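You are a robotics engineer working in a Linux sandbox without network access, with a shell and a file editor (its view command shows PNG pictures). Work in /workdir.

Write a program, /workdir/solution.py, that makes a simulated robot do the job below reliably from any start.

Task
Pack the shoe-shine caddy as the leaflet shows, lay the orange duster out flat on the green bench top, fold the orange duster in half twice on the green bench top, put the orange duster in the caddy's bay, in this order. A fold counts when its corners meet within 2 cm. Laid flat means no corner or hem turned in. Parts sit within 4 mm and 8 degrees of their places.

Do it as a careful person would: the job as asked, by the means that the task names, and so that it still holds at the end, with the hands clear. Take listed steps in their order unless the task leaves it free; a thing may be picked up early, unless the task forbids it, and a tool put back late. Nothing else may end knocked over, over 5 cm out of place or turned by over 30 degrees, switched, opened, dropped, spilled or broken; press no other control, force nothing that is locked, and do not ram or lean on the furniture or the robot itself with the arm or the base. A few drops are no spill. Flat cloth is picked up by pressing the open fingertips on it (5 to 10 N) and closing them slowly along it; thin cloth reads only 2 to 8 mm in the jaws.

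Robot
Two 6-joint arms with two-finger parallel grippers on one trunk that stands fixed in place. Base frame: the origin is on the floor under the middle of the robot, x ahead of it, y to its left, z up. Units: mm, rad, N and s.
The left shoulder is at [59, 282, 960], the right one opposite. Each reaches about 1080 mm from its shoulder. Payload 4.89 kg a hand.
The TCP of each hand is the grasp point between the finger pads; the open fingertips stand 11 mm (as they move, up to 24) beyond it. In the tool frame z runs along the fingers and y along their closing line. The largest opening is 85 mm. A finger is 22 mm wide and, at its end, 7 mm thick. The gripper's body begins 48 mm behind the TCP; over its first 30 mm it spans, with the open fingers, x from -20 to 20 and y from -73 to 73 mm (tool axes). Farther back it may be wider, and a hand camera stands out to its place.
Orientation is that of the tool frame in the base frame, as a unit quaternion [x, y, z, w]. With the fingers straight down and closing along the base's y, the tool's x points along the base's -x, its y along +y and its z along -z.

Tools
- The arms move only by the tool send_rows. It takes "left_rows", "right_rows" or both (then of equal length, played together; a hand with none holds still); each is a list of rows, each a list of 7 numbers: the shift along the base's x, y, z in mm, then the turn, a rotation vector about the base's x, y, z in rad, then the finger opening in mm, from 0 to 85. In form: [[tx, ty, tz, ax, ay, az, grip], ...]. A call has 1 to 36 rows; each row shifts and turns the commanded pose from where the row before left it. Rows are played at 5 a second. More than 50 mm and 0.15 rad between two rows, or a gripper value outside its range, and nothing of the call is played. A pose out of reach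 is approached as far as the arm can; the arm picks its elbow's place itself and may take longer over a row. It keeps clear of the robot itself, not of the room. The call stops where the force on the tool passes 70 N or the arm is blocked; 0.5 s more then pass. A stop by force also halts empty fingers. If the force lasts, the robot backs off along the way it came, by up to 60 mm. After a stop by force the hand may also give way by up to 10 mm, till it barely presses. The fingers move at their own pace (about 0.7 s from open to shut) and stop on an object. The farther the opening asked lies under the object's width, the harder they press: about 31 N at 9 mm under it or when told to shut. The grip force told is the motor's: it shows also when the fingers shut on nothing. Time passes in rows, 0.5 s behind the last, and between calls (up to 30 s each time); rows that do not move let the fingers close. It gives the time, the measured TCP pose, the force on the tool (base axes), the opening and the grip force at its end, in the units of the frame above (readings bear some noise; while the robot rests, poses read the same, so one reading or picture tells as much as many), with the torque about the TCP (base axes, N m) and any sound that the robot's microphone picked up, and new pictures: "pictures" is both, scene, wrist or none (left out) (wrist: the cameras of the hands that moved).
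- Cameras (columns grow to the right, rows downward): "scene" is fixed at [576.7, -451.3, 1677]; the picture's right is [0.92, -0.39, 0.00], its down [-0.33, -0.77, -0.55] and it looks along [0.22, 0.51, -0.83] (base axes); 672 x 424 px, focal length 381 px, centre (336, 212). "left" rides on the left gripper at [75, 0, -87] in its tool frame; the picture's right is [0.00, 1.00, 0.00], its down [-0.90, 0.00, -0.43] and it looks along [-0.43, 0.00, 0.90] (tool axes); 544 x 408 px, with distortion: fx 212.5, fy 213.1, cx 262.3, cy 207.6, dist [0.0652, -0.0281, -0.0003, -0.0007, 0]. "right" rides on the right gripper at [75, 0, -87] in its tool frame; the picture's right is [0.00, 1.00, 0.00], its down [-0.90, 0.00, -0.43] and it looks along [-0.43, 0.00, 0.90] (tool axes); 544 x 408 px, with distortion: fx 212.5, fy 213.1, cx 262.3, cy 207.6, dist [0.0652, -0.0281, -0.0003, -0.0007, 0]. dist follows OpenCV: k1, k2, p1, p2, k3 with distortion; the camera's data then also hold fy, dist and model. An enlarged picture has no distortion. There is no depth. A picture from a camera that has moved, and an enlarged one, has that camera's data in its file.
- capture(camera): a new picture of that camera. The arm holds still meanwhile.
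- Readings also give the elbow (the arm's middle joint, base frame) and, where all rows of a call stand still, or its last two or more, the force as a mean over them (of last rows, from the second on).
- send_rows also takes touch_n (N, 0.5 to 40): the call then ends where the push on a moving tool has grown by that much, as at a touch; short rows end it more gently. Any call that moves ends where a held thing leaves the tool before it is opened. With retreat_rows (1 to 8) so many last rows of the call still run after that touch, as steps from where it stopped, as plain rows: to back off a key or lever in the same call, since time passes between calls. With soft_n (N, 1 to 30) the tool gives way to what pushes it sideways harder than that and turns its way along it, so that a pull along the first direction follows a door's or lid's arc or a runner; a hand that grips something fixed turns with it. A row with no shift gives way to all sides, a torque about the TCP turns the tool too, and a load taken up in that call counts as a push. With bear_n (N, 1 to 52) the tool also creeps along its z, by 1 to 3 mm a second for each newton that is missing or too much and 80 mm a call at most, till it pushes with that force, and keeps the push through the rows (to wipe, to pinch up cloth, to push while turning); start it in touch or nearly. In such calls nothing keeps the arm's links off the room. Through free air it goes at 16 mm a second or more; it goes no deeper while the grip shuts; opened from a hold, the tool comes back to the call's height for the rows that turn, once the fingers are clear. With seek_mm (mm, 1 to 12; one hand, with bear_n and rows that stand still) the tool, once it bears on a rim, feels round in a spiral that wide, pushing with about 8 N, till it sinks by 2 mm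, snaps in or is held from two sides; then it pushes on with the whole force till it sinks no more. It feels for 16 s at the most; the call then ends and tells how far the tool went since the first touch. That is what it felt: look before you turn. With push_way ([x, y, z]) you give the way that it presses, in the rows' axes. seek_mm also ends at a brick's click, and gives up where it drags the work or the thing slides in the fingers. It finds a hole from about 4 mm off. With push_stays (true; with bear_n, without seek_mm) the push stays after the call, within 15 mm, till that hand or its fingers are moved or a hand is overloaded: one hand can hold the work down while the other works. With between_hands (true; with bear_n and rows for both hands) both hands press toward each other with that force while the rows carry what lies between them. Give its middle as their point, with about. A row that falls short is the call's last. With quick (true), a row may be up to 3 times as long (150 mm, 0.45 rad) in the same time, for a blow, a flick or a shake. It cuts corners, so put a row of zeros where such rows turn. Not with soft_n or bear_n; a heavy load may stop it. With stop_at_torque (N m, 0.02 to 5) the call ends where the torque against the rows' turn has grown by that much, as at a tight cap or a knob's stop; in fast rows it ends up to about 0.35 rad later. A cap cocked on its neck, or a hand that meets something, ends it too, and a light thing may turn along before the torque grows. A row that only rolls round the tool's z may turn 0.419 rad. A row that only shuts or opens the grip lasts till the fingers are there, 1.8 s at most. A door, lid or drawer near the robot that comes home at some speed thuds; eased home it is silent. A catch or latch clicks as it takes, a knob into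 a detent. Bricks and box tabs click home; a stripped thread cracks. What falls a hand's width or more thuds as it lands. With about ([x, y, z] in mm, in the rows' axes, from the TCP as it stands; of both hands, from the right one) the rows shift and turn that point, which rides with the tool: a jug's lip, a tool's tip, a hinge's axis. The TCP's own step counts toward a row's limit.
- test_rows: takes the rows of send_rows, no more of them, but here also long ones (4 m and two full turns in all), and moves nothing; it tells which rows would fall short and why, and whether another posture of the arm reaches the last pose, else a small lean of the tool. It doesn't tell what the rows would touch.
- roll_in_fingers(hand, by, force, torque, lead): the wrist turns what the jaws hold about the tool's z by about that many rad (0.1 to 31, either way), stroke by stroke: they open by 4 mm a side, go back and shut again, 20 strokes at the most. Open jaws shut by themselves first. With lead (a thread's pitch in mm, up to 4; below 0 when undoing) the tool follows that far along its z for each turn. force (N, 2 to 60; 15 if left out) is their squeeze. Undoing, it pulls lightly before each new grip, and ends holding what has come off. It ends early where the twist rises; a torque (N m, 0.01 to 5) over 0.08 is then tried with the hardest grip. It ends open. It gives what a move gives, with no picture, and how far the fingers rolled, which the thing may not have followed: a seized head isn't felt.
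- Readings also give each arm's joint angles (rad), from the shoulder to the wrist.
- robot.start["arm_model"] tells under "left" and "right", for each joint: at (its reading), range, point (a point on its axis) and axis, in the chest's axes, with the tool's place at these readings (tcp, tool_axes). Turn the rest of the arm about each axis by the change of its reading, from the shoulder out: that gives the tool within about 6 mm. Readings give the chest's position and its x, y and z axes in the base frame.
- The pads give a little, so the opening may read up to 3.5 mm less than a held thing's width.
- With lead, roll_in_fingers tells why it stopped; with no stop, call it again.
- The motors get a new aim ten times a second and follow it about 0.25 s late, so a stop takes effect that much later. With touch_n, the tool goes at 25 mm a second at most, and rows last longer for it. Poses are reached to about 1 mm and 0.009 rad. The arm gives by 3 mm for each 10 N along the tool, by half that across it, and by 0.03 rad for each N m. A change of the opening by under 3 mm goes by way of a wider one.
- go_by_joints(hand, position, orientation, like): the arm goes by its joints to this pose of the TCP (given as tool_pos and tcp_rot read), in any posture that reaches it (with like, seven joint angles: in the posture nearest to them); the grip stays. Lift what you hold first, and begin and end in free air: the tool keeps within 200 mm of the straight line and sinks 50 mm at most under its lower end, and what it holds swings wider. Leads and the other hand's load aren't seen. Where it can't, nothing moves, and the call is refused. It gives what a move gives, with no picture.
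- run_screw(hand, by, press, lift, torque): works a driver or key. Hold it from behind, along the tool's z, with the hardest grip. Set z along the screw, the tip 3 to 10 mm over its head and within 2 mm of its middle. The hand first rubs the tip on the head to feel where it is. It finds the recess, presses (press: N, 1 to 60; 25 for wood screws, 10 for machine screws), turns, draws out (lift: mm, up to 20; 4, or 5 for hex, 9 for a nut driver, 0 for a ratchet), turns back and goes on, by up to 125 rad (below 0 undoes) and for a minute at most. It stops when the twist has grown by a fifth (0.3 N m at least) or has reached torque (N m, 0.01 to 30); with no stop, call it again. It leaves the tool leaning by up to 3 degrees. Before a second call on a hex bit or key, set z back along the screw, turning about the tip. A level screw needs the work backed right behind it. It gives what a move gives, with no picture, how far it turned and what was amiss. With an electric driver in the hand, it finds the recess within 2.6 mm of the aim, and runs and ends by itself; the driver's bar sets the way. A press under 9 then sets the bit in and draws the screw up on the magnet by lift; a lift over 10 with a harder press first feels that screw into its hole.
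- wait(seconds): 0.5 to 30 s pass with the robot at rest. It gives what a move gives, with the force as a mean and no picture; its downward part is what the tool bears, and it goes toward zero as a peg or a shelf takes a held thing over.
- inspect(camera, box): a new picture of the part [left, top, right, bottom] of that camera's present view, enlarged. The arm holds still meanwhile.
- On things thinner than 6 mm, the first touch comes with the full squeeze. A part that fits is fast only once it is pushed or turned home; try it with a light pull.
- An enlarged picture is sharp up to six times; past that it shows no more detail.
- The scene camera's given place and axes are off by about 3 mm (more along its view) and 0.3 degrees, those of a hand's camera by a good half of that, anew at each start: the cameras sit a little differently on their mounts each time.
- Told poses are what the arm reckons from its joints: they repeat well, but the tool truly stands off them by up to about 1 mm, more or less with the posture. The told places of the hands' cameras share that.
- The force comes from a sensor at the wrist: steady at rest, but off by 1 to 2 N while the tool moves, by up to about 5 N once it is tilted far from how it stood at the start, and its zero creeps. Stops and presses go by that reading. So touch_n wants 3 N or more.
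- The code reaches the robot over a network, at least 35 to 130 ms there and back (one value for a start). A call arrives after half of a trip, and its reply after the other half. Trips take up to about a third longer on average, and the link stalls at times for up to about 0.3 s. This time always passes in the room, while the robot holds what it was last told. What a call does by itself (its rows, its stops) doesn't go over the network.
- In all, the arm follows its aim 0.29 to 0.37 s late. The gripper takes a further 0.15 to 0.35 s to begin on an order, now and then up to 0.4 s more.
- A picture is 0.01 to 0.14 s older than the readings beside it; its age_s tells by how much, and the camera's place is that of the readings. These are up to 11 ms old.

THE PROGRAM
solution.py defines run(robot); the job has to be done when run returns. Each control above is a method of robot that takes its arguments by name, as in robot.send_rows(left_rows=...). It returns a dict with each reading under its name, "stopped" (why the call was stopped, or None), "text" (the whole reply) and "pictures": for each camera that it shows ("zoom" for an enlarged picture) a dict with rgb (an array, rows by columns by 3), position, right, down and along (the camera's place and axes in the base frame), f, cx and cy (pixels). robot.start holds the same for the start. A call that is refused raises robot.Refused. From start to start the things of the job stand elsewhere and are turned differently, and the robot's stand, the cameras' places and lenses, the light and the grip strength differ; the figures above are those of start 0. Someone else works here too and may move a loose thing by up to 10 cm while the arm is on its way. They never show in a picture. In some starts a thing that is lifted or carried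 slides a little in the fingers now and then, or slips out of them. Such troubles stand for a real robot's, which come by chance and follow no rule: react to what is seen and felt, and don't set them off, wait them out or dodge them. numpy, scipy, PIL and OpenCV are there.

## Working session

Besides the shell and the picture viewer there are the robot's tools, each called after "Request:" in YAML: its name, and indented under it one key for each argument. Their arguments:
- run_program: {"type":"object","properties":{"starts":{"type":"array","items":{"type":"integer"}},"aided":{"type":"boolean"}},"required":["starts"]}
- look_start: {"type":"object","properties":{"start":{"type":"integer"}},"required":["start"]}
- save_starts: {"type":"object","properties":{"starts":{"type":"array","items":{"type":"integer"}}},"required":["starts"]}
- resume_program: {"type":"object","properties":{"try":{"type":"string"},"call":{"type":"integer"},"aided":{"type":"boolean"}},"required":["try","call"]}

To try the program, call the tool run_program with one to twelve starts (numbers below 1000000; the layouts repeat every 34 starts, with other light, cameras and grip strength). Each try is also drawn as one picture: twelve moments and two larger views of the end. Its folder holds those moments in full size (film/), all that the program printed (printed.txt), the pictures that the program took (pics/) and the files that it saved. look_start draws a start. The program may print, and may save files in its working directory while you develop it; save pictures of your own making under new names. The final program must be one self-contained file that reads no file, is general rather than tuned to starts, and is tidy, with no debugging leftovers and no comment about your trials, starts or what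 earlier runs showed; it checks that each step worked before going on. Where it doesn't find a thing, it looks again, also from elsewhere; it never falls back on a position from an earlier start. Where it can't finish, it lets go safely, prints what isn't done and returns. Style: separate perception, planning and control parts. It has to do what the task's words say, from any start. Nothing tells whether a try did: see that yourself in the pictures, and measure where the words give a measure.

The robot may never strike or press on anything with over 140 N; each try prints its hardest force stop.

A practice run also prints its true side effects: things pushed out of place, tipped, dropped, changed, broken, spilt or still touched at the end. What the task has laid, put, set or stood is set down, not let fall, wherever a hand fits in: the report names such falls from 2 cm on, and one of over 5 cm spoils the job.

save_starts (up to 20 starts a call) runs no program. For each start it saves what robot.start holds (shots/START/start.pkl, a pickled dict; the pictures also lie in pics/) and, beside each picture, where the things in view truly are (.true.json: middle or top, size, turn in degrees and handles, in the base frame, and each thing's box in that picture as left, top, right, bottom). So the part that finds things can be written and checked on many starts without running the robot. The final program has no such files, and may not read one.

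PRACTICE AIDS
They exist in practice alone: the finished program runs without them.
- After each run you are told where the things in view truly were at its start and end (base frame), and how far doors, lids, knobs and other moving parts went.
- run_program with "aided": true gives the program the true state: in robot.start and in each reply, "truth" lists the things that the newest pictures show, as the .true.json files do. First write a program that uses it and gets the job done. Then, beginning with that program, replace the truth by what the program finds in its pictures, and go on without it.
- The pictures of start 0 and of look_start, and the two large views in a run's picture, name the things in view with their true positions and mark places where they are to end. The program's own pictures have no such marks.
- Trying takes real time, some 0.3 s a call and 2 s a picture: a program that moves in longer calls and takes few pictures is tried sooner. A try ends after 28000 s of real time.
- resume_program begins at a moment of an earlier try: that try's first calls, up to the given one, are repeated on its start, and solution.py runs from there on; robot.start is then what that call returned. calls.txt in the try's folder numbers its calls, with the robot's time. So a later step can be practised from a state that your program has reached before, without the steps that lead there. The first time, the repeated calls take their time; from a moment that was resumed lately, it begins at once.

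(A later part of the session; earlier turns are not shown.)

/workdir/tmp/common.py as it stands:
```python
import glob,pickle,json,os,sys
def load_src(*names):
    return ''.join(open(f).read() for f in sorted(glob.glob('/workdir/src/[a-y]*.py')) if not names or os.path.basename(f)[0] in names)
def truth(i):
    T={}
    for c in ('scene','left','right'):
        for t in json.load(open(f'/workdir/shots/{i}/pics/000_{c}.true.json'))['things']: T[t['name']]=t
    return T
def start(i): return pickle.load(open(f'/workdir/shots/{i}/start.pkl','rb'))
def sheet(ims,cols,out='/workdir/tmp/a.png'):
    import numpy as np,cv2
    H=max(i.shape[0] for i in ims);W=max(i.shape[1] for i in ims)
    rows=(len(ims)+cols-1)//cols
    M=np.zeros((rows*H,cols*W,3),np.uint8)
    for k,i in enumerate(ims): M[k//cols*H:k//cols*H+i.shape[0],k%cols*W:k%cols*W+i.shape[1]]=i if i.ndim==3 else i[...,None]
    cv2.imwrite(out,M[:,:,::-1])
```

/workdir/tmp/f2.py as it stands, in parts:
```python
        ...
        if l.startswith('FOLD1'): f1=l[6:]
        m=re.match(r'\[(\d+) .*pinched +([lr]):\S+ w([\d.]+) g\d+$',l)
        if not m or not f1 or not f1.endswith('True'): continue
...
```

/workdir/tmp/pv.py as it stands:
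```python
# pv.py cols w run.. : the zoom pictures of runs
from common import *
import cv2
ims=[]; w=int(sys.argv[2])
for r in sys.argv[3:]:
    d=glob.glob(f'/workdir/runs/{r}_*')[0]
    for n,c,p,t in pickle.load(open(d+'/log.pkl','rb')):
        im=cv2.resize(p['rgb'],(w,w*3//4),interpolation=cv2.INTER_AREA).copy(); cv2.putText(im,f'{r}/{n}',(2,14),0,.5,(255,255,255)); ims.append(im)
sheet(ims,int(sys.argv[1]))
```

Request:
resume_program:
  try: "098_start211"
  call: 143
  aided: true

```text
start 211: the program ran to its end; ended at 361 s after 17 calls; force stops 0; side effects: none; picture: runs/102_start211/film.png
truly, at the start (base frame, mm): black wax tin middle [837.0, -463.0, 753.0], turned -159.0 degrees; brown wax tin middle [562.0, -347.0, 753.0], turned -112.0 degrees; cream wax tin middle [734.0, -257.0, 753.0], turned 116.0 degrees; black dauber middle [832.0, -368.0, 768.0], turned 126.0 degrees; brown dauber middle [545.0, -481.0, 768.0], turned -160.0 degrees; cream dauber middle [617.0, -239.0, 768.0], turned 125.0 degrees; blue cream pot middle [700.0, -455.0, 763.0], turned 93.0 degrees; red cream pot middle [539.0, -425.0, 763.0], turned 82.0 degrees; black buffing brush middle [821.0, -282.0, 758.0], turned -71.0 degrees; brown buffing brush middle [895.0, -339.0, 758.0], turned -90.0 degrees; orange duster middle [666.0, 180.0, 759.0], its own corners [[754.0, 208.0, 745.0], [728.0, 146.0, 742.0], [691.0, 134.0, 754.0], [583.0, 270.0, 750.0]], 30% lying open; green bench top top [830.0, 50.0, 740.0], turned -90.0 degrees; caddy's bay top [602.0, -60.0, 752.0], turned -90.0 degrees; shoe-shine caddy middle [695.0, -60.0, 758.0], turned -90.0 degrees
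truly, at the end (base frame, mm): black wax tin middle [837.0, -463.0, 753.0], turned -159.0 degrees; brown wax tin middle [562.0, -347.0, 753.0], turned -112.0 degrees; cream wax tin middle [734.0, -257.0, 753.0], turned 116.0 degrees; black dauber middle [832.0, -368.0, 768.0], turned 126.0 degrees; brown dauber middle [545.0, -481.0, 768.0], turned -160.0 degrees; cream dauber middle [617.0, -239.0, 768.0], turned 125.0 degrees; blue cream pot middle [700.0, -455.0, 763.0], turned 93.0 degrees; red cream pot middle [539.0, -425.0, 763.0], turned 82.0 degrees; black buffing brush middle [821.0, -282.0, 758.0], turned -71.0 degrees; brown buffing brush middle [895.0, -339.0, 758.0], turned -90.0 degrees; orange duster middle [626.0, 390.0, 747.0], its own corners [[589.0, 466.0, 745.0], [625.0, 382.0, 752.0], [572.0, 468.0, 746.0], [574.0, 458.0, 754.0]], 26% lying open; green bench top top [830.0, 50.0, 740.0], turned -90.0 degrees; caddy's bay top [602.0, -60.0, 752.0], turned -90.0 degrees
```

```bash
cd /workdir; cat runs/10[012]*/dev.txt | grep -v seen; cd tmp; python3 pv.py 5 320 100 101 102
```

```text
VARIANT dict(pics=1,step=3.6)
[-4, 10, 9] [5, 0, 2]
[8 349 r25] pinched  l:- w2.8 g28
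lifted 2.4
w 2.4
FOLD2 [30, 35, 23] SPREAD 34 xy 34 [[-3, 17, 2], [-32, 0, 2], [-10, 2, 8]] False
real 64.07591533660889
VARIANT dict(pics=1,outside=11,opening=54)
[-4, 10, 9] [5, 0, 2]
[8 348 r23] pinched  l:- w3.6 g21
lifted 3.2
w 2.8
FOLD2 [78, 85, 0] SPREAD 107 xy 106 [[3, 14, 2], [-10, 1, 7], [-81, 71, 12]] True
real 55.98944687843323
VARIANT dict(pics=1,force=26)
[-4, 10, 9] [5, 0, 2]
[8 349 r27] pinched  l:- w6.0 g21
lifted 4.8
w 4.8
FOLD2 [75, 77, 0] SPREAD 101 xy 101 [[-1, -17, 1], [-75, 55, 7], [-11, -13, 9]] True
real 61.91974067687988
```

View /workdir/tmp/a.png

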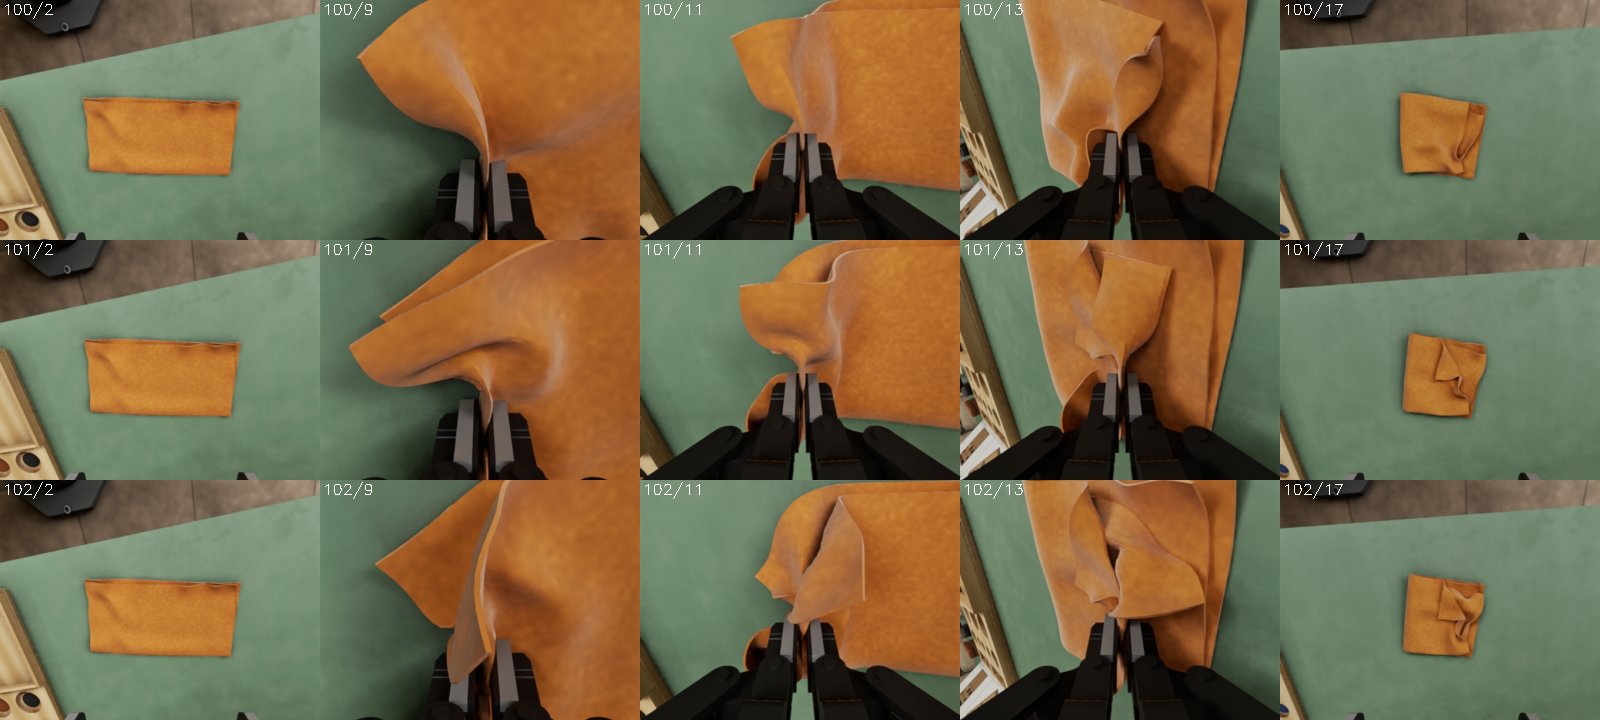

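```bash
cd /workdir; cat > tmp/queue.txt <<'E'
dict(pics=1,shift=-50)
dict(pics=1,shift=-25,opening=56)
E
```

```text
(no output)
```

Request:
resume_program:
  try: "098_start211"
  call: 143
  aided: true

```text
start 211: the program ran to its end; ended at 360 s after 17 calls; force stops 0; side effects: none; picture: runs/103_start211/film.png
truly, at the start (base frame, mm): black wax tin middle [837.0, -463.0, 753.0], turned -159.0 degrees; brown wax tin middle [562.0, -347.0, 753.0], turned -112.0 degrees; cream wax tin middle [734.0, -257.0, 753.0], turned 116.0 degrees; black dauber middle [832.0, -368.0, 768.0], turned 126.0 degrees; brown dauber middle [545.0, -481.0, 768.0], turned -160.0 degrees; cream dauber middle [617.0, -239.0, 768.0], turned 125.0 degrees; blue cream pot middle [700.0, -455.0, 763.0], turned 93.0 degrees; red cream pot middle [539.0, -425.0, 763.0], turned 82.0 degrees; black buffing brush middle [821.0, -282.0, 758.0], turned -71.0 degrees; brown buffing brush middle [895.0, -339.0, 758.0], turned -90.0 degrees; orange duster middle [666.0, 180.0, 759.0], its own corners [[754.0, 208.0, 745.0], [728.0, 146.0, 742.0], [691.0, 134.0, 754.0], [583.0, 270.0, 750.0]], 30% lying open; green bench top top [830.0, 50.0, 740.0], turned -90.0 degrees; caddy's bay top [602.0, -60.0, 752.0], turned -90.0 degrees; shoe-shine caddy middle [695.0, -60.0, 758.0], turned -90.0 degrees
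truly, at the end (base frame, mm): black wax tin middle [837.0, -463.0, 753.0], turned -159.0 degrees; brown wax tin middle [562.0, -347.0, 753.0], turned -112.0 degrees; cream wax tin middle [734.0, -257.0, 753.0], turned 116.0 degrees; black dauber middle [832.0, -368.0, 768.0], turned 126.0 degrees; brown dauber middle [545.0, -481.0, 768.0], turned -160.0 degrees; cream dauber middle [617.0, -239.0, 768.0], turned 125.0 degrees; blue cream pot middle [700.0, -455.0, 763.0], turned 93.0 degrees; red cream pot middle [539.0, -425.0, 763.0], turned 82.0 degrees; black buffing brush middle [821.0, -282.0, 758.0], turned -71.0 degrees; brown buffing brush middle [895.0, -339.0, 758.0], turned -90.0 degrees; orange duster middle [617.0, 388.0, 748.0], its own corners [[563.0, 444.0, 756.0], [574.0, 426.0, 778.0], [573.0, 473.0, 744.0], [572.0, 464.0, 752.0]], 27% lying open; green bench top top [830.0, 50.0, 740.0], turned -90.0 degrees; caddy's bay top [602.0, -60.0, 752.0], turned -90.0 degrees
```

Request:
resume_program:
  try: "098_start211"
  call: 143
  aided: true

```text
start 211: the program ran to its end; ended at 362 s after 17 calls; force stops 0; side effects: none; picture: runs/104_start211/film.png
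truly, at the start (base frame, mm): black wax tin middle [837.0, -463.0, 753.0], turned -159.0 degrees; brown wax tin middle [562.0, -347.0, 753.0], turned -112.0 degrees; cream wax tin middle [734.0, -257.0, 753.0], turned 116.0 degrees; black dauber middle [832.0, -368.0, 768.0], turned 126.0 degrees; brown dauber middle [545.0, -481.0, 768.0], turned -160.0 degrees; cream dauber middle [617.0, -239.0, 768.0], turned 125.0 degrees; blue cream pot middle [700.0, -455.0, 763.0], turned 93.0 degrees; red cream pot middle [539.0, -425.0, 763.0], turned 82.0 degrees; black buffing brush middle [821.0, -282.0, 758.0], turned -71.0 degrees; brown buffing brush middle [895.0, -339.0, 758.0], turned -90.0 degrees; orange duster middle [666.0, 180.0, 759.0], its own corners [[754.0, 208.0, 745.0], [728.0, 146.0, 742.0], [691.0, 134.0, 754.0], [583.0, 270.0, 750.0]], 30% lying open; green bench top top [830.0, 50.0, 740.0], turned -90.0 degrees; caddy's bay top [602.0, -60.0, 752.0], turned -90.0 degrees; shoe-shine caddy middle [695.0, -60.0, 758.0], turned -90.0 degrees
truly, at the end (base frame, mm): black wax tin middle [837.0, -463.0, 753.0], turned -159.0 degrees; brown wax tin middle [562.0, -347.0, 753.0], turned -112.0 degrees; cream wax tin middle [734.0, -257.0, 753.0], turned 116.0 degrees; black dauber middle [832.0, -368.0, 768.0], turned 126.0 degrees; brown dauber middle [545.0, -481.0, 768.0], turned -160.0 degrees; cream dauber middle [617.0, -239.0, 768.0], turned 125.0 degrees; blue cream pot middle [700.0, -455.0, 763.0], turned 93.0 degrees; red cream pot middle [539.0, -425.0, 763.0], turned 82.0 degrees; black buffing brush middle [821.0, -282.0, 758.0], turned -71.0 degrees; brown buffing brush middle [895.0, -339.0, 758.0], turned -90.0 degrees; orange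 duster middle [623.0, 393.0, 746.0], its own corners [[581.0, 474.0, 747.0], [567.0, 450.0, 756.0], [574.0, 473.0, 743.0], [572.0, 464.0, 749.0]], 27% lying open; green bench top top [830.0, 50.0, 740.0], turned -90.0 degrees; caddy's bay top [602.0, -60.0, 752.0], turned -90.0 degrees
```

```bash
cd /workdir; cat runs/10[34]*/dev.txt | grep -v seen; cd tmp; python3 pv.py 5 320 103 104
```

```text
VARIANT dict(pics=1,shift=-50)
[-4, 10, 9] [5, 0, 2]
[8 348 r21] pinched  l:0 w6.0 g20
lifted 3.2
w 3.2
FOLD2 [48, 42, 89] SPREAD 58 xy 47 [[-9, 1, 8], [-30, -3, 12], [-46, 12, 34]] True
real 57.589391231536865
VARIANT dict(pics=1,shift=-25,opening=56)
[-4, 10, 9] [5, 0, 2]
[8 349 r28] pinched  l:- w3.2 g28
lifted 3.2
w 3.2
FOLD2 [24, 34, 0] SPREAD 29 xy 28 [[2, 7, 4], [-9, 0, 6], [-24, -1, 13]] True
real 56.19930458068848
```

View /workdir/tmp/a.png

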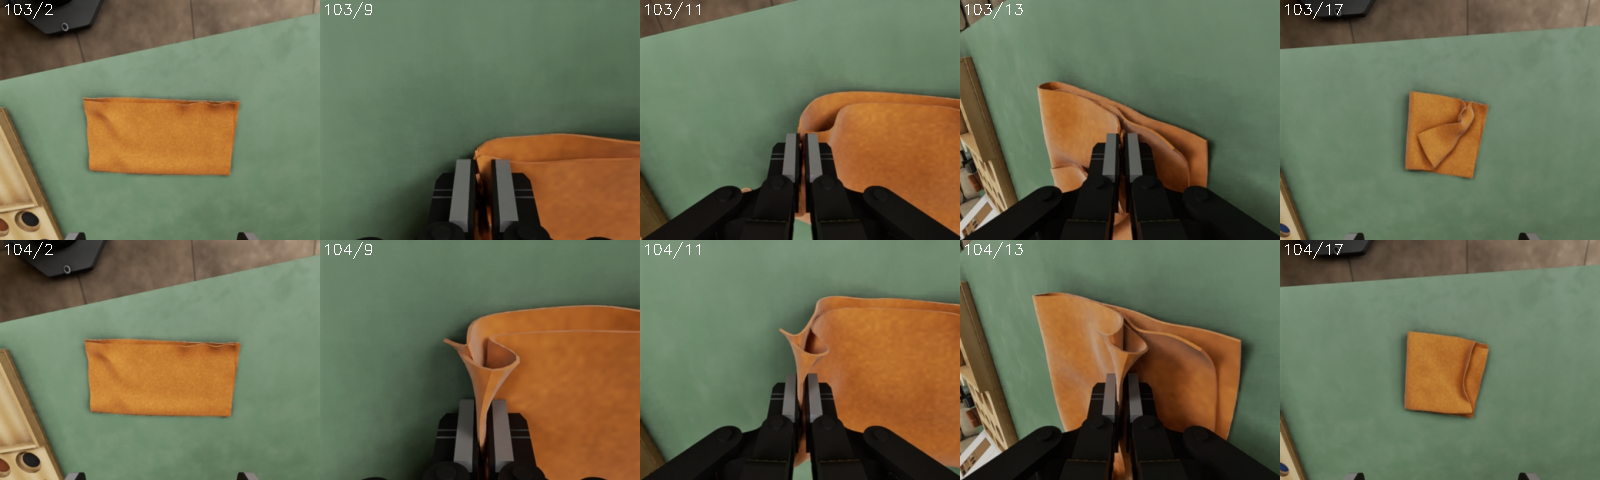

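```bash
cd /workdir; for d in runs/090_* runs/098_*; do grep "^FOLD2\|laid" $d/dev.txt | sed -E 's/.*laid +(.*)/\n\1/; s/FOLD2 //; s/SPREAD //; s/, /,/g' | tr '\n' '~' | sed 's/~~/\n/g; s/~/ > /g' | grep xy; done | cut -c1-260
```

```text
 > 3.6 > [0,23,0] 20 xy 16 [[7,0,3],[5,6,6],[-4,11,16]] True > [0,0,0] 18 xy 14 [[7,0,3],[5,5,5],[-4,9,15]] True
 > 4.3 > [0,23,28] 15 xy 15 [[2,9,4],[-11,3,5],[-1,0,8]] True > [0,0,6] 11 xy 11 [[2,7,4],[0,0,5],[-7,0,6]] True
 > 3.4 > [20,32,15] 44 xy 44 [[-30,10,4],[-5,44,5],[0,11,12]] True > [0,0,0] 41 xy 41 [[8,22,3],[-31,7,3],[1,7,8]] True
4.9 > [0,29,20] 26 xy 26 [[8,-24,3],[8,-24,6],[2,-20,15]] True > [0,0,10] 27 xy 26 [[9,-24,3],[9,-24,5],[2,-21,16]] True
 > 10.4 > [0,20,0] 133 xy 132 [[109,44,3],[130,0,8],[131,7,13]] False
6.4 > [8,10,9] 20 xy 12 [[-3,1,4],[-4,2,5],[-12,1,16]] True
 > 10.8 > [55,59,57] 53 xy 53 [[8,2,1],[-45,8,2],[-17,10,11]] False > [49,44,37] 55 xy 55 [[55,4,4],[50,2,5],[27,8,8]] False > [48,43,38] 51 xy 51 [[51,3,2],[48,2,3],[21,6,6]] False > [48,43,37] 51 xy 51 [[51,7,2],[50,5,3],[20,7,6]] False
4.9 > [0,34,19] 20 xy 18 [[-2,4,1],[3,7,7],[-10,16,8]] True > [0,0,0] 10 xy 7 [[-1,3,1],[-3,4,6],[3,7,7]] True
 > 4.8 > [0,15,7] 34 xy 33 [[-3,26,0],[-5,1,6],[-15,29,7]] False > [0,11,0] 33 xy 32 [[-4,27,0],[-5,1,6],[-14,29,6]] False > 
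 > 4.8 > [0,18,0] 12 xy 12 [[-4,-11,1],[-3,-4,2],[-8,-3,4]] True > [0,0,0] 13 xy 12 [[-3,-11,1],[-4,-5,2],[-9,-5,7]] True
 > 4.8 > [9,24,8] 17 xy 11 [[7,5,4],[6,9,5],[0,10,13]] True > [0,0,0] 19 xy 13 [[8,5,3],[6,7,5],[5,12,14]] True
 > 3.6 > [24,47,34] 29 xy 29 [[-3,1,2],[-28,8,5],[-3,8,10]] False > [0,7,0] 21 xy 20 [[-19,-5,1],[-2,0,2],[-3,5,10]] True
 > 5.5 > [0,0,0] 9 xy 8 [[-2,3,1],[-1,4,2],[-8,2,3]] True
 > 10.3 > [60,20,80] 141 xy 141 [[103,60,2],[140,14,5],[135,7,7]] False > 
 > 4.8 > [15,0,13] 20 xy 19 [[-17,4,5],[-4,-2,5],[-1,13,8]] True > [0,0,14] 21 xy 21 [[-4,-2,2],[-18,-2,4],[-1,10,5]] True > [0,0,0] 20 xy 20 [[-4,-2,2],[-15,-2,3],[0,10,5]] True > 
 > 4.2 > [0,36,0] 43 xy 28 [[0,1,6],[-1,17,6],[-20,20,33]] True > [0,0,0] 24 xy 15 [[0,0,4],[3,2,5],[-10,9,20]] True
 > 2.8 > [89,89,0] 120 xy 119 [[3,9,3],[-9,1,7],[-92,79,17]] True > [6,0,0] 18 xy 18 [[5,7,3],[-10,-4,4],[-8,1,6]] True
 > 3.4 > [35,28,36] 38 xy 34 [[-7,-18,2],[-6,-17,7],[-30,-13,17]] True > 
 > 2.8 > [0,25,13] 36 xy 35 [[5,27,7],[-29,20,8],[-4,-2,12]] False > [0,0,12] 33 xy 33 [[7,24,2],[-25,19,7],[-3,-2,9]] False > 
 > 4.0 > [0,0,0] 14 xy 9 [[-3,-1,2],[-9,3,8],[-2,4,13]] True
 > 3.5 > [0,13,21] 33 xy 28 [[10,18,2],[-1,-3,6],[-6,25,21]] False > [0,0,0] 23 xy 23 [[10,17,2],[-2,-4,5],[-3,12,17]] False > 
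 > 3.3 > [18,11,41] 39 xy 38 [[27,27,0],[7,14,1],[-2,2,3]] False > 
 > 7.2 > [11,10,10] 26 xy 18 [[1,4,2],[-7,6,13],[-16,-2,20]] True
```

```bash
cd /workdir; for r in $(seq -w 068 088) 091 092 093 094 095 096 097; do d=$(ls -d runs/${r}_*|head -1); echo "$r ${d##*start} $(grep -v 'seen\|^real\|call \|caddy' $d/dev.txt | sed -E 's/^\[[^]]*\] //; s/VARIANT dict//; s/, /,/g; s/SPREAD //g; s/pinched +//; s/laid +/L/' | tr '\n' '|' | cut -c1-260)"; done
```

```text
068 7 (corner=(1,1))|l:- w3.6 g34|hang [[-87,-51,-46],[-76,-42,-45],[-67,-54,-49],[-80,25,-95]] None|L48 xy 47 4.0|STOWED 49 xy 48 [[-21,-30,0],[-42,-9,0],[-5,-38,12]]|
069 10 (corner=(1,1))|l:- w4.8 g20|hang [[-46,-77,-47],[21,-42,-52],[-16,-90,-21],[-31,-79,-43]] None|L17 xy 17 3.8|STOWED 20 xy 16 [[0,8,2],[4,-8,13],[4,-4,14]]|
070 7 (corner=(1,-1),end=35.,slant=.9)|l:3 w4.0 g43|hang [[-1,-3,11],[0,-1,7],[12,11,22],[2,0,3]] None|L25 xy 21 4.0|STOWED 27 xy 24 [[4,-12,2],[-13,-3,3],[-13,-21,11]]|
071 10 (corner=(1,-1),end=35.,slant=.9)|l:3 w3.8 g25|hang [[-2,-3,1],[5,5,10],[0,-1,21],[0,-1,12]] None|L19 xy 11 3.5|STOWED 16 xy 16 [[-11,-12,0],[-5,-7,0],[1,-12,6]]|
072 7 (corner=(1,-1),end=25.,slant=.9,opening=38.)|l:3 w2.3 g43|hang [[1,0,0],[-2,-3,8],[0,-1,17],[87,99,-142]] None|L179 xy 179 2.0|STOWED 191 xy 190 [[-3,-4,1],[-1,-5,3],[-190,3,20]]|
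073 10 (corner=(1,-1),end=25.,slant=.9,opening=38.)|l:3 w2.9 g22|hang [[83,-52,-159],[5,4,5],[-4,-5,3],[1,0,6]] None|L52 xy 44 2.9|STOWED 60 xy 54 [[42,-23,16],[52,-15,25],[51,-12,28]]|
074 7 (pitch=.7)|
075 10 (pitch=.7)|
076 7 (pitch=.3)|l:3 w4.0 g33|hang [[-3,0,11],[-2,1,7],[8,17,22],[1,1,4]]|STOWED 49 xy 49 [[-38,9,1],[-49,7,2],[-31,8,5]] curl 0 short 20 z 5|STOWED 49 xy 49 [[-38,8,1],[-49,7,2],[-31,8,5]] curl 0 short 19 z 5|STOWED 49 xy 49 [[-38,9,1],[-48,7,2],[-31,9,5]] curl 30 
077 10 (pitch=.3)|l:3 w3.8 g23|hang [[-2,-4,0],[3,7,11],[-5,3,19],[-2,2,12]]|STOWED 36 xy 36 [[18,-3,0],[36,-2,1],[30,-14,7]] curl 0 short 30 z 5|STOWED 36 xy 36 [[18,-3,0],[36,-2,1],[30,-14,7]] curl 0 short 31 z 5|STOWED 36 xy 36 [[18,-3,0],[36,-2,1],[30,-14,7]] cur
078 7 (closed=1,end=20.,slant=1.0)|l:- w4.0 g30|hang [[53,26,-133],[2,38,-147],[26,14,-142],[44,76,-146]]|LAID 92 xy 92 [[24,59,15],[30,0,17],[-14,80,27]]|STOWED 93 xy 93 [[24,59,13],[30,-3,18],[-15,78,28]] z 0|
079 10 (closed=1,end=20.,slant=1.0)|l:- w3.2 g24|hang [[-25,20,-148],[16,3,-134],[-35,5,-144],[-30,10,-148]]|LAID 45 xy 45 [[15,18,0],[4,-11,3],[-7,-21,4]]|STOWED 44 xy 44 [[14,18,0],[-6,-20,4],[6,-10,4]] z 0|
080 7 (inplace=1)|before [3 0 1 2] [0,0,0] [3,2,1] [4,6,2] [-10,0,11]|l:3 w4.3 g34|25 xy 18 [0,-3,2] [2,-1,9] [3,2,5] [-7,-13,23] w4.3|lifted 25 xy 18 [0,-3,2] [2,-1,9] [3,2,5] [-7,-13,23] w4.0|DOWN 23 xy 20 [0,0,0] [4,-1,2] [-2,12,0] [-9,-7,10] w85.1|
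081 10 (inplace=1)|before [0 3 1 2] [0,0,0] [-6,-1,2] [-11,2,3] [2,6,8]|l:3 w4.5 g23|19 xy 5 [2,0,2] [0,-4,12] [0,-5,15] [2,0,21] w4.5|lifted 19 xy 6 [3,0,2] [0,-3,12] [0,-5,15] [3,0,21] w4.5|DOWN 10 xy 10 [0,0,0] [1,-4,5] [-6,0,7] [3,-4,7] w85.1|
082 7 (pitch=.8)|before [3 0 1 2] [0,0,0] [3,2,1] [4,6,2] [-10,0,11]|l:3 w4.0 g43|24 xy 19 [-1,-3,3] [3,-1,12] [3,2,7] [-9,-13,22] w4.0|hang 24 xy 23 [-2,0,3] [-3,7,9] [-1,5,5] [-22,-4,13] w4.0|L24 xy 22 [0,-1,4] [3,2,12] [2,2,8] [-14,-13,20] w4.0|STOWED 20 xy 19 [0
083 10 (pitch=.8)|before [0 3 1 2] [0,0,0] [-6,-1,2] [-11,2,3] [2,6,8]|l:3 w3.5 g25|33 xy 11 [3,1,0] [1,-4,12] [-2,-9,31] [1,-3,20] w3.5|hang 35 xy 28 [3,1,1] [-7,7,10] [-23,8,22] [-12,8,14] w3.5|L79 xy 50 [40,-13,-29] [0,0,13] [-10,-7,32] [-3,-2,21] w3.2|STOWED 31 x
084 10 ()|set [-2,2,1] [0,-3,4] [6,-5,5] [0,7,8] w51.2 [-0.2 -1.1  9.7] [-0.15,0.07,-0.07] tip z 1.5|36 [10,2,1] [10,-1,5] [10,-5,5] [10,6,8] w35.8 [-0.2 -0.3 11.2] [-0.23,-0.04,-0.03] tip z 1.9|23 [25,2,3] [24,-2,12] [23,-5,9] [27,4,21] w22.4 [ 0.5  2.2 12.5] [-0.19
085 7 (pitch=.8,opening=62.)|before [3 0 1 2] [0,0,0] [3,2,1] [4,6,2] [-10,0,11]|l:3 w5.3 g32|36 xy 9 [-1,-4,0] [0,-3,7] [5,2,4] [7,0,35] w5.3|hang 37 xy 28 [0,-3,2] [-4,3,6] [2,5,5] [-15,21,27] w5.3|L38 xy 8 [0,-3,-1] [0,-1,6] [5,3,3] [2,4,36] w5.3|STOWED 18 xy 16 
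086 10 (pitch=.8,opening=62.)|before [0 3 1 2] [0,0,0] [-6,-1,2] [-11,2,3] [2,6,8]|l:3 w5.1 g23|31 xy 9 [2,0,0] [-1,-5,2] [2,-5,23] [6,1,31] w5.1|hang 32 xy 23 [3,2,1] [-2,-1,3] [-14,8,17] [-11,20,23] w4.8|L32 xy 11 [3,2,0] [-1,-2,3] [-6,-3,23] [3,5,32] w4.8|STOWED 1
087 7 (pitch=.8,opening=54.,force=22.,step=2.2)|before [3 0 1 2] [0,0,0] [3,2,1] [4,6,2] [-10,0,11]|l:3 w5.6 g26|33 xy 7 [0,-4,-1] [4,1,13] [5,1,8] [5,1,31] w5.6|hang 30 xy 22 [0,-2,1] [-4,8,9] [0,8,7] [-13,16,21] w4.3|L30 xy 8 [1,-3,0] [2,2,11] [4,4,8] [0,3,29] w4.
088 10 (pitch=.8,opening=54.,force=22.,step=2.2)|before [0 3 1 2] [0,0,0] [-6,-1,2] [-11,2,3] [2,6,8]|l:3 w4.8 g33|38 xy 9 [3,1,0] [-1,-4,3] [-1,-6,37] [5,1,31] w4.8|hang 37 xy 27 [2,3,2] [-3,0,4] [-22,13,27] [-12,20,23] w4.5|L38 xy 12 [3,2,1] [0,-2,3] [-6,-4,37] [2,
091  
092  
093  
094 85 ()|
095 85 ()|13 xy 12 [[-3,-11,1],[-4,-5,2],[-9,-5,7]]|turn 2.985285626174666 left|l:- w3.2 g7|  20 xy 19 [[-6,-6,2],[-4,-10,2],[-17,-8,5]]|L2.8|  dragged 46 xy 46 ('z',array([12,17,16,16]),'sides',array([45, 8, 7,42]))|STOWED 47 xy 47 [[39,24,4],[39,17,4],[34,31,5]] wa
096 85 (opening=56,outside=6,force=12,step=4.5)|13 xy 12 [[-3,-11,1],[-4,-5,2],[-9,-5,7]]|turn 2.9852853549615217 left|l:- w12.5 g29|  14 xy 14 [[0,0,0],[-3,-6,1],[-11,-8,4]]|L11.2|  dragged 22 xy 22 ('z',array([16,15,15,14]),'sides',array([18, 3, 8,20]))|STOWED 22 x
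097 85 (opening=28,outside=12,force=8,step=4.5)|13 xy 12 [[-3,-11,1],[-4,-5,2],[-9,-5,7]]|turn 2.9930366941117104 right|r:- w2.0 g12|  38 xy 38 [[30,23,2],[26,17,3],[27,12,3]]|L2.5|  dragged 62 xy 57 ('z',array([40,15,14,15]),'sides',array([59, 3, 8,57]))|STOWED 62 xls: cannot access 'runs/091_*': No such file or directory
grep: /dev.txt: No such file or directory
ls: cannot access 'runs/092_*': No such file or directory
grep: /dev.txt: No such file or directory
ls: cannot access 'runs/093_*': No such file or directory
grep: /dev.txt: No such file or directory
```

```bash
cd /workdir; for r in 082 083 085 086 087 088; do d=$(ls -d runs/${r}_*|head -1); echo "$r $(grep -v 'seen\|^real\|call \|caddy' $d/dev.txt | sed -E 's/^\[[^]]*\] //; s/, /,/g; s/SPREAD //g' | sed -n '/STOWED/,$p' | tr '\n' '|' | cut -c1-300)"; done; sed -n '/^def experiment/,$p' runs/088_*/solution.py; cat src/d_arm.py | sed -n 1,75p; grep -n "class Pose" -A45 src/b_geom.py
```

```text
082 STOWED 20 xy 19 [0,0,0] [7,-5,2] [-7,8,4] [-11,-11,9] w85.1|
083 STOWED 31 xy 30 [0,0,0] [-18,-13,3] [-24,-20,3] [-12,-18,5] w85.1|
085 STOWED 18 xy 16 [0,0,0] [10,-6,8] [10,-4,11] [3,-16,8] w85.1|
086 STOWED 18 xy 16 [0,0,0] [0,-5,2] [-1,-6,9] [11,5,12] w84.8|
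087 STOWED 20 xy 16 [0,0,0] [10,-3,14] [15,6,13] [5,2,18] w85.1|
088 STOWED 20 xy 19 [0,0,0] [-2,-10,-4] [-15,-8,6] [2,1,10] w85.1|
def experiment(robot):
    V=pop(); STOW.update(V)
    F=resume(robot,f'067_start{START}'); N={7:109,10:124,16:178,3:185,4:189,14:162,2:198}[START]
    r=[r for r in pickle.load(open(f'/workdir/runs/067_start{START}/rec.pkl','rb')) if r['after']['n']==N][0]
    way,spine=r['way'],r['spine']; o=[x for x in pickle.load(open(f'/workdir/runs/067_start{START}/seen.pkl','rb')) if x[0]==N][0][1]
    order=np.argsort(r['after']['C'][:,2]); d=Duster(o); CUR['w']=0; H=F.hands
    hd=plan_stow(F.arms,F.scene,d,way-spine); (h,p),=hd.pinches.items(); C=F.cloth; T=[np.eye(2)]
    def show(tag,look=False):
        if look: F.look(8)
        else: SPY.capture(camera='scene'); T[0]=turn2(H.pose(h).yaw-hd.grips[h].yaw)
        P=own()[order]; P=P-(P[0] if look else tip_of(H.pose(h)))
        print(tag,spreadof(),*ints(np.c_[P[:,:2]@T[0]@way,P[:,:2]@T[0]@spine,P[:,2]]),f'w{H.width(h)}')
    P=r['after']['C'][order]; P=P-P[0]; print('before',order,*ints(np.c_[P[:,:2]@way,P[:,:2]@spine,P[:,2]]))
    C.take(hd); show('pinched')
    if V.get('inplace'):
        base=H.pose(h); C.carry({h:[base.moved(at(8*p.inward,35))]},step=15); show('lifted')
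        C.unpinch(hd); F.expected=d.middle; show('DOWN',True); record('fold2',way=way,corner=V); return
    C.carry({h:hd.paths[h][:6]},step=25); show('hang')
    C.carry({h:hd.paths[h][6:]},step=25); show('laid')
    C.unpinch(hd)
    F.expected=out_of(F.scene.caddy,at(BAY.middle,0))[:2]
    show('STOWED',True); record('stow',way=T[0]@way,corner=V)

# ======================================================================================
# Planning: the arms' reach
# ======================================================================================

class Arm:
    """Closed-form kinematics of one arm, in the elbow-up posture that it starts in."""

    def __init__(self, start, hand):
        model = start["arm_model"][hand]
        points = np.array(model["point"]) + np.array(start["chest position"])
        axes = np.array(model["axis"], float)
        self.side = axes[0, 2]
        self.base = points[0]
        across = unit(axes[1]) * self.side

        def span(a, b):
            step = points[b] - points[a]
            return np.linalg.norm(step - (step @ across) * across)

        self.upper, self.fore, self.wrist_drop = span(1, 3), span(3, 4), 100.0
        self.offset = (points[5] - points[0]) @ across
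        tool_z = np.array(model["tool_axes"])[2]
        tcp = np.array(model["tcp"]) + np.array(start["chest position"])
        self.tool = (tcp - points[5]) @ tool_z
        self.limits = np.array(model["range"])[[0, 1, 3, 4, 5, 6]]

    @lru_cache(maxsize=16)
    def solve(self, pose):
        """Joint angles and joint places for a pose, or None where it is out of reach."""
        rot = pose.rot
        wrist = pose.pos - self.tool * rot[:, 2]
        level = (wrist - self.base)[:2] * [1, self.side]
        radius = np.linalg.norm(level)
        if radius < self.offset + 20:
            return None
        pan = angle_of(level) - np.arcsin(self.offset / radius)
        out = np.array([np.cos(pan), self.side * np.sin(pan), 0.0])
        across = np.array([-np.sin(pan), self.side * np.cos(pan), 0.0])
        pitch = np.arctan2(-rot[:, 2] @ out, -rot[2, 2])
        link = np.cos(pitch) * out - np.sin(pitch) * UP
        knuckle = wrist - self.wrist_drop * link
        ahead, height = (knuckle - self.base) @ out, knuckle[2] - self.base[2]
        reach = np.hypot(ahead, height)
        cosine = (reach ** 2 - self.upper ** 2 - self.fore ** 2) / (2 * self.upper * self.fore)
        if abs(cosine) > 1:
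            return None
        elbow = np.arccos(cosine)
        lift = np.arctan2(ahead, height) - np.arctan2(self.fore * np.sin(elbow),
                                                      self.upper + self.fore * cosine)
        roll = self.side * np.arctan2(np.cross(-link, rot[:, 0]) @ rot[:, 2], -link @ rot[:, 0])
        unleant = pan - self.side * pose.yaw
        joints = np.array([pan, lift, elbow, lift + elbow - pitch,
                           np.arccos(np.clip(rot[:, 2] @ across, -1, 1)),
                           unleant + wrap(roll - unleant)])
        bend = self.base + self.upper * (np.sin(lift) * out + np.cos(lift) * UP)
        places = [self.base + self.offset * across, bend + self.offset * across, bend,
                  knuckle - self.offset * across, knuckle, wrist]
        return joints, np.array(places)

    def reaches(self, pose):
        solved = self.solve(pose)
        if solved is None:
            return False
        spare = np.array([0.05, 0.05, 0.0, 0.05, 0.2, 0.05])
        joints = solved[0]
        within = (joints > self.limits[:, 0] + spare) & (joints < self.limits[:, 1] - spare)
        return bool(within.all() and 0.28 < joints[2] < self.limits[2, 1] - 0.12)

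    def pose_from(self, reading, hand):
        """The TCP's pose in a reading, its yaw counted the way the last joint is wound."""
        joints = reading[hand + "_joint angles"]
        rot = Rotation.from_quat(reading[hand + "_tcp_rot"]).as_matrix()
        return Pose.from_rot(reading[hand + "_tool_pos"], rot, self.side * (joints[0] - joints[6]))

136:class Pose:
137-    """A pose of the TCP: turned by yaw about the vertical, then leant.
138-
139-    At yaw 0 the jaws close along y and the camera is on the robot's side. lean is the
140-    level way in which the fingers point, its length the angle from straight down.
141-    """
142-    pos: np.ndarray
143-    yaw: float = 0.0
144-    lean: np.ndarray = field(default_factory=lambda: np.zeros(2))
145-
146-    @cached_property
147-    def frame(self):
148-        return frame_at(self.pos, self.yaw, (self.lean[1], -self.lean[0], 0.0)) @ FINGERS_DOWN
149-
150-    @property
151-    def rot(self):
152-        return self.frame[:3, :3]
153-
154-    @staticmethod
155-    def from_rot(pos, rot, yaw_near=0.0):
156-        lean = unit(rot[:2, 2]) * np.arccos(np.clip(-rot[2, 2], -1, 1))
157-        upright = Rotation.from_rotvec([-lean[1], lean[0], 0.0]).as_matrix() @ rot
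158-        yaw = yaw_near + wrap(angle_of(-upright[:2, 0]) - yaw_near)
159-        return Pose(np.array(pos, float), yaw, lean)
160-
161-    def moved(self, shift):
162-        return replace(self, pos=self.pos + shift)
163-
164-    def at_height(self, z):
165-        return replace(self, pos=at(self.pos, z))
166-
167-    def toward(self, other, share):
168-        return Pose(self.pos + share * (other.pos - self.pos),
169-                    self.yaw + share * (other.yaw - self.yaw),
170-                    self.lean + share * (other.lean - self.lean))
171-
172-    def turn_to(self, other):
173-        """An upper bound of the angle turned on the way to the other pose."""
174-        return float(np.hypot(other.yaw - self.yaw, np.linalg.norm(other.lean - self.lean)))
175-
176-
177-class View:
178-    """A picture with the camera that took it."""
179-
180-    def __init__(self, picture, mount=np.eye(4)):
181-        """mount is the camera's true frame within the frame that the picture tells."""
```

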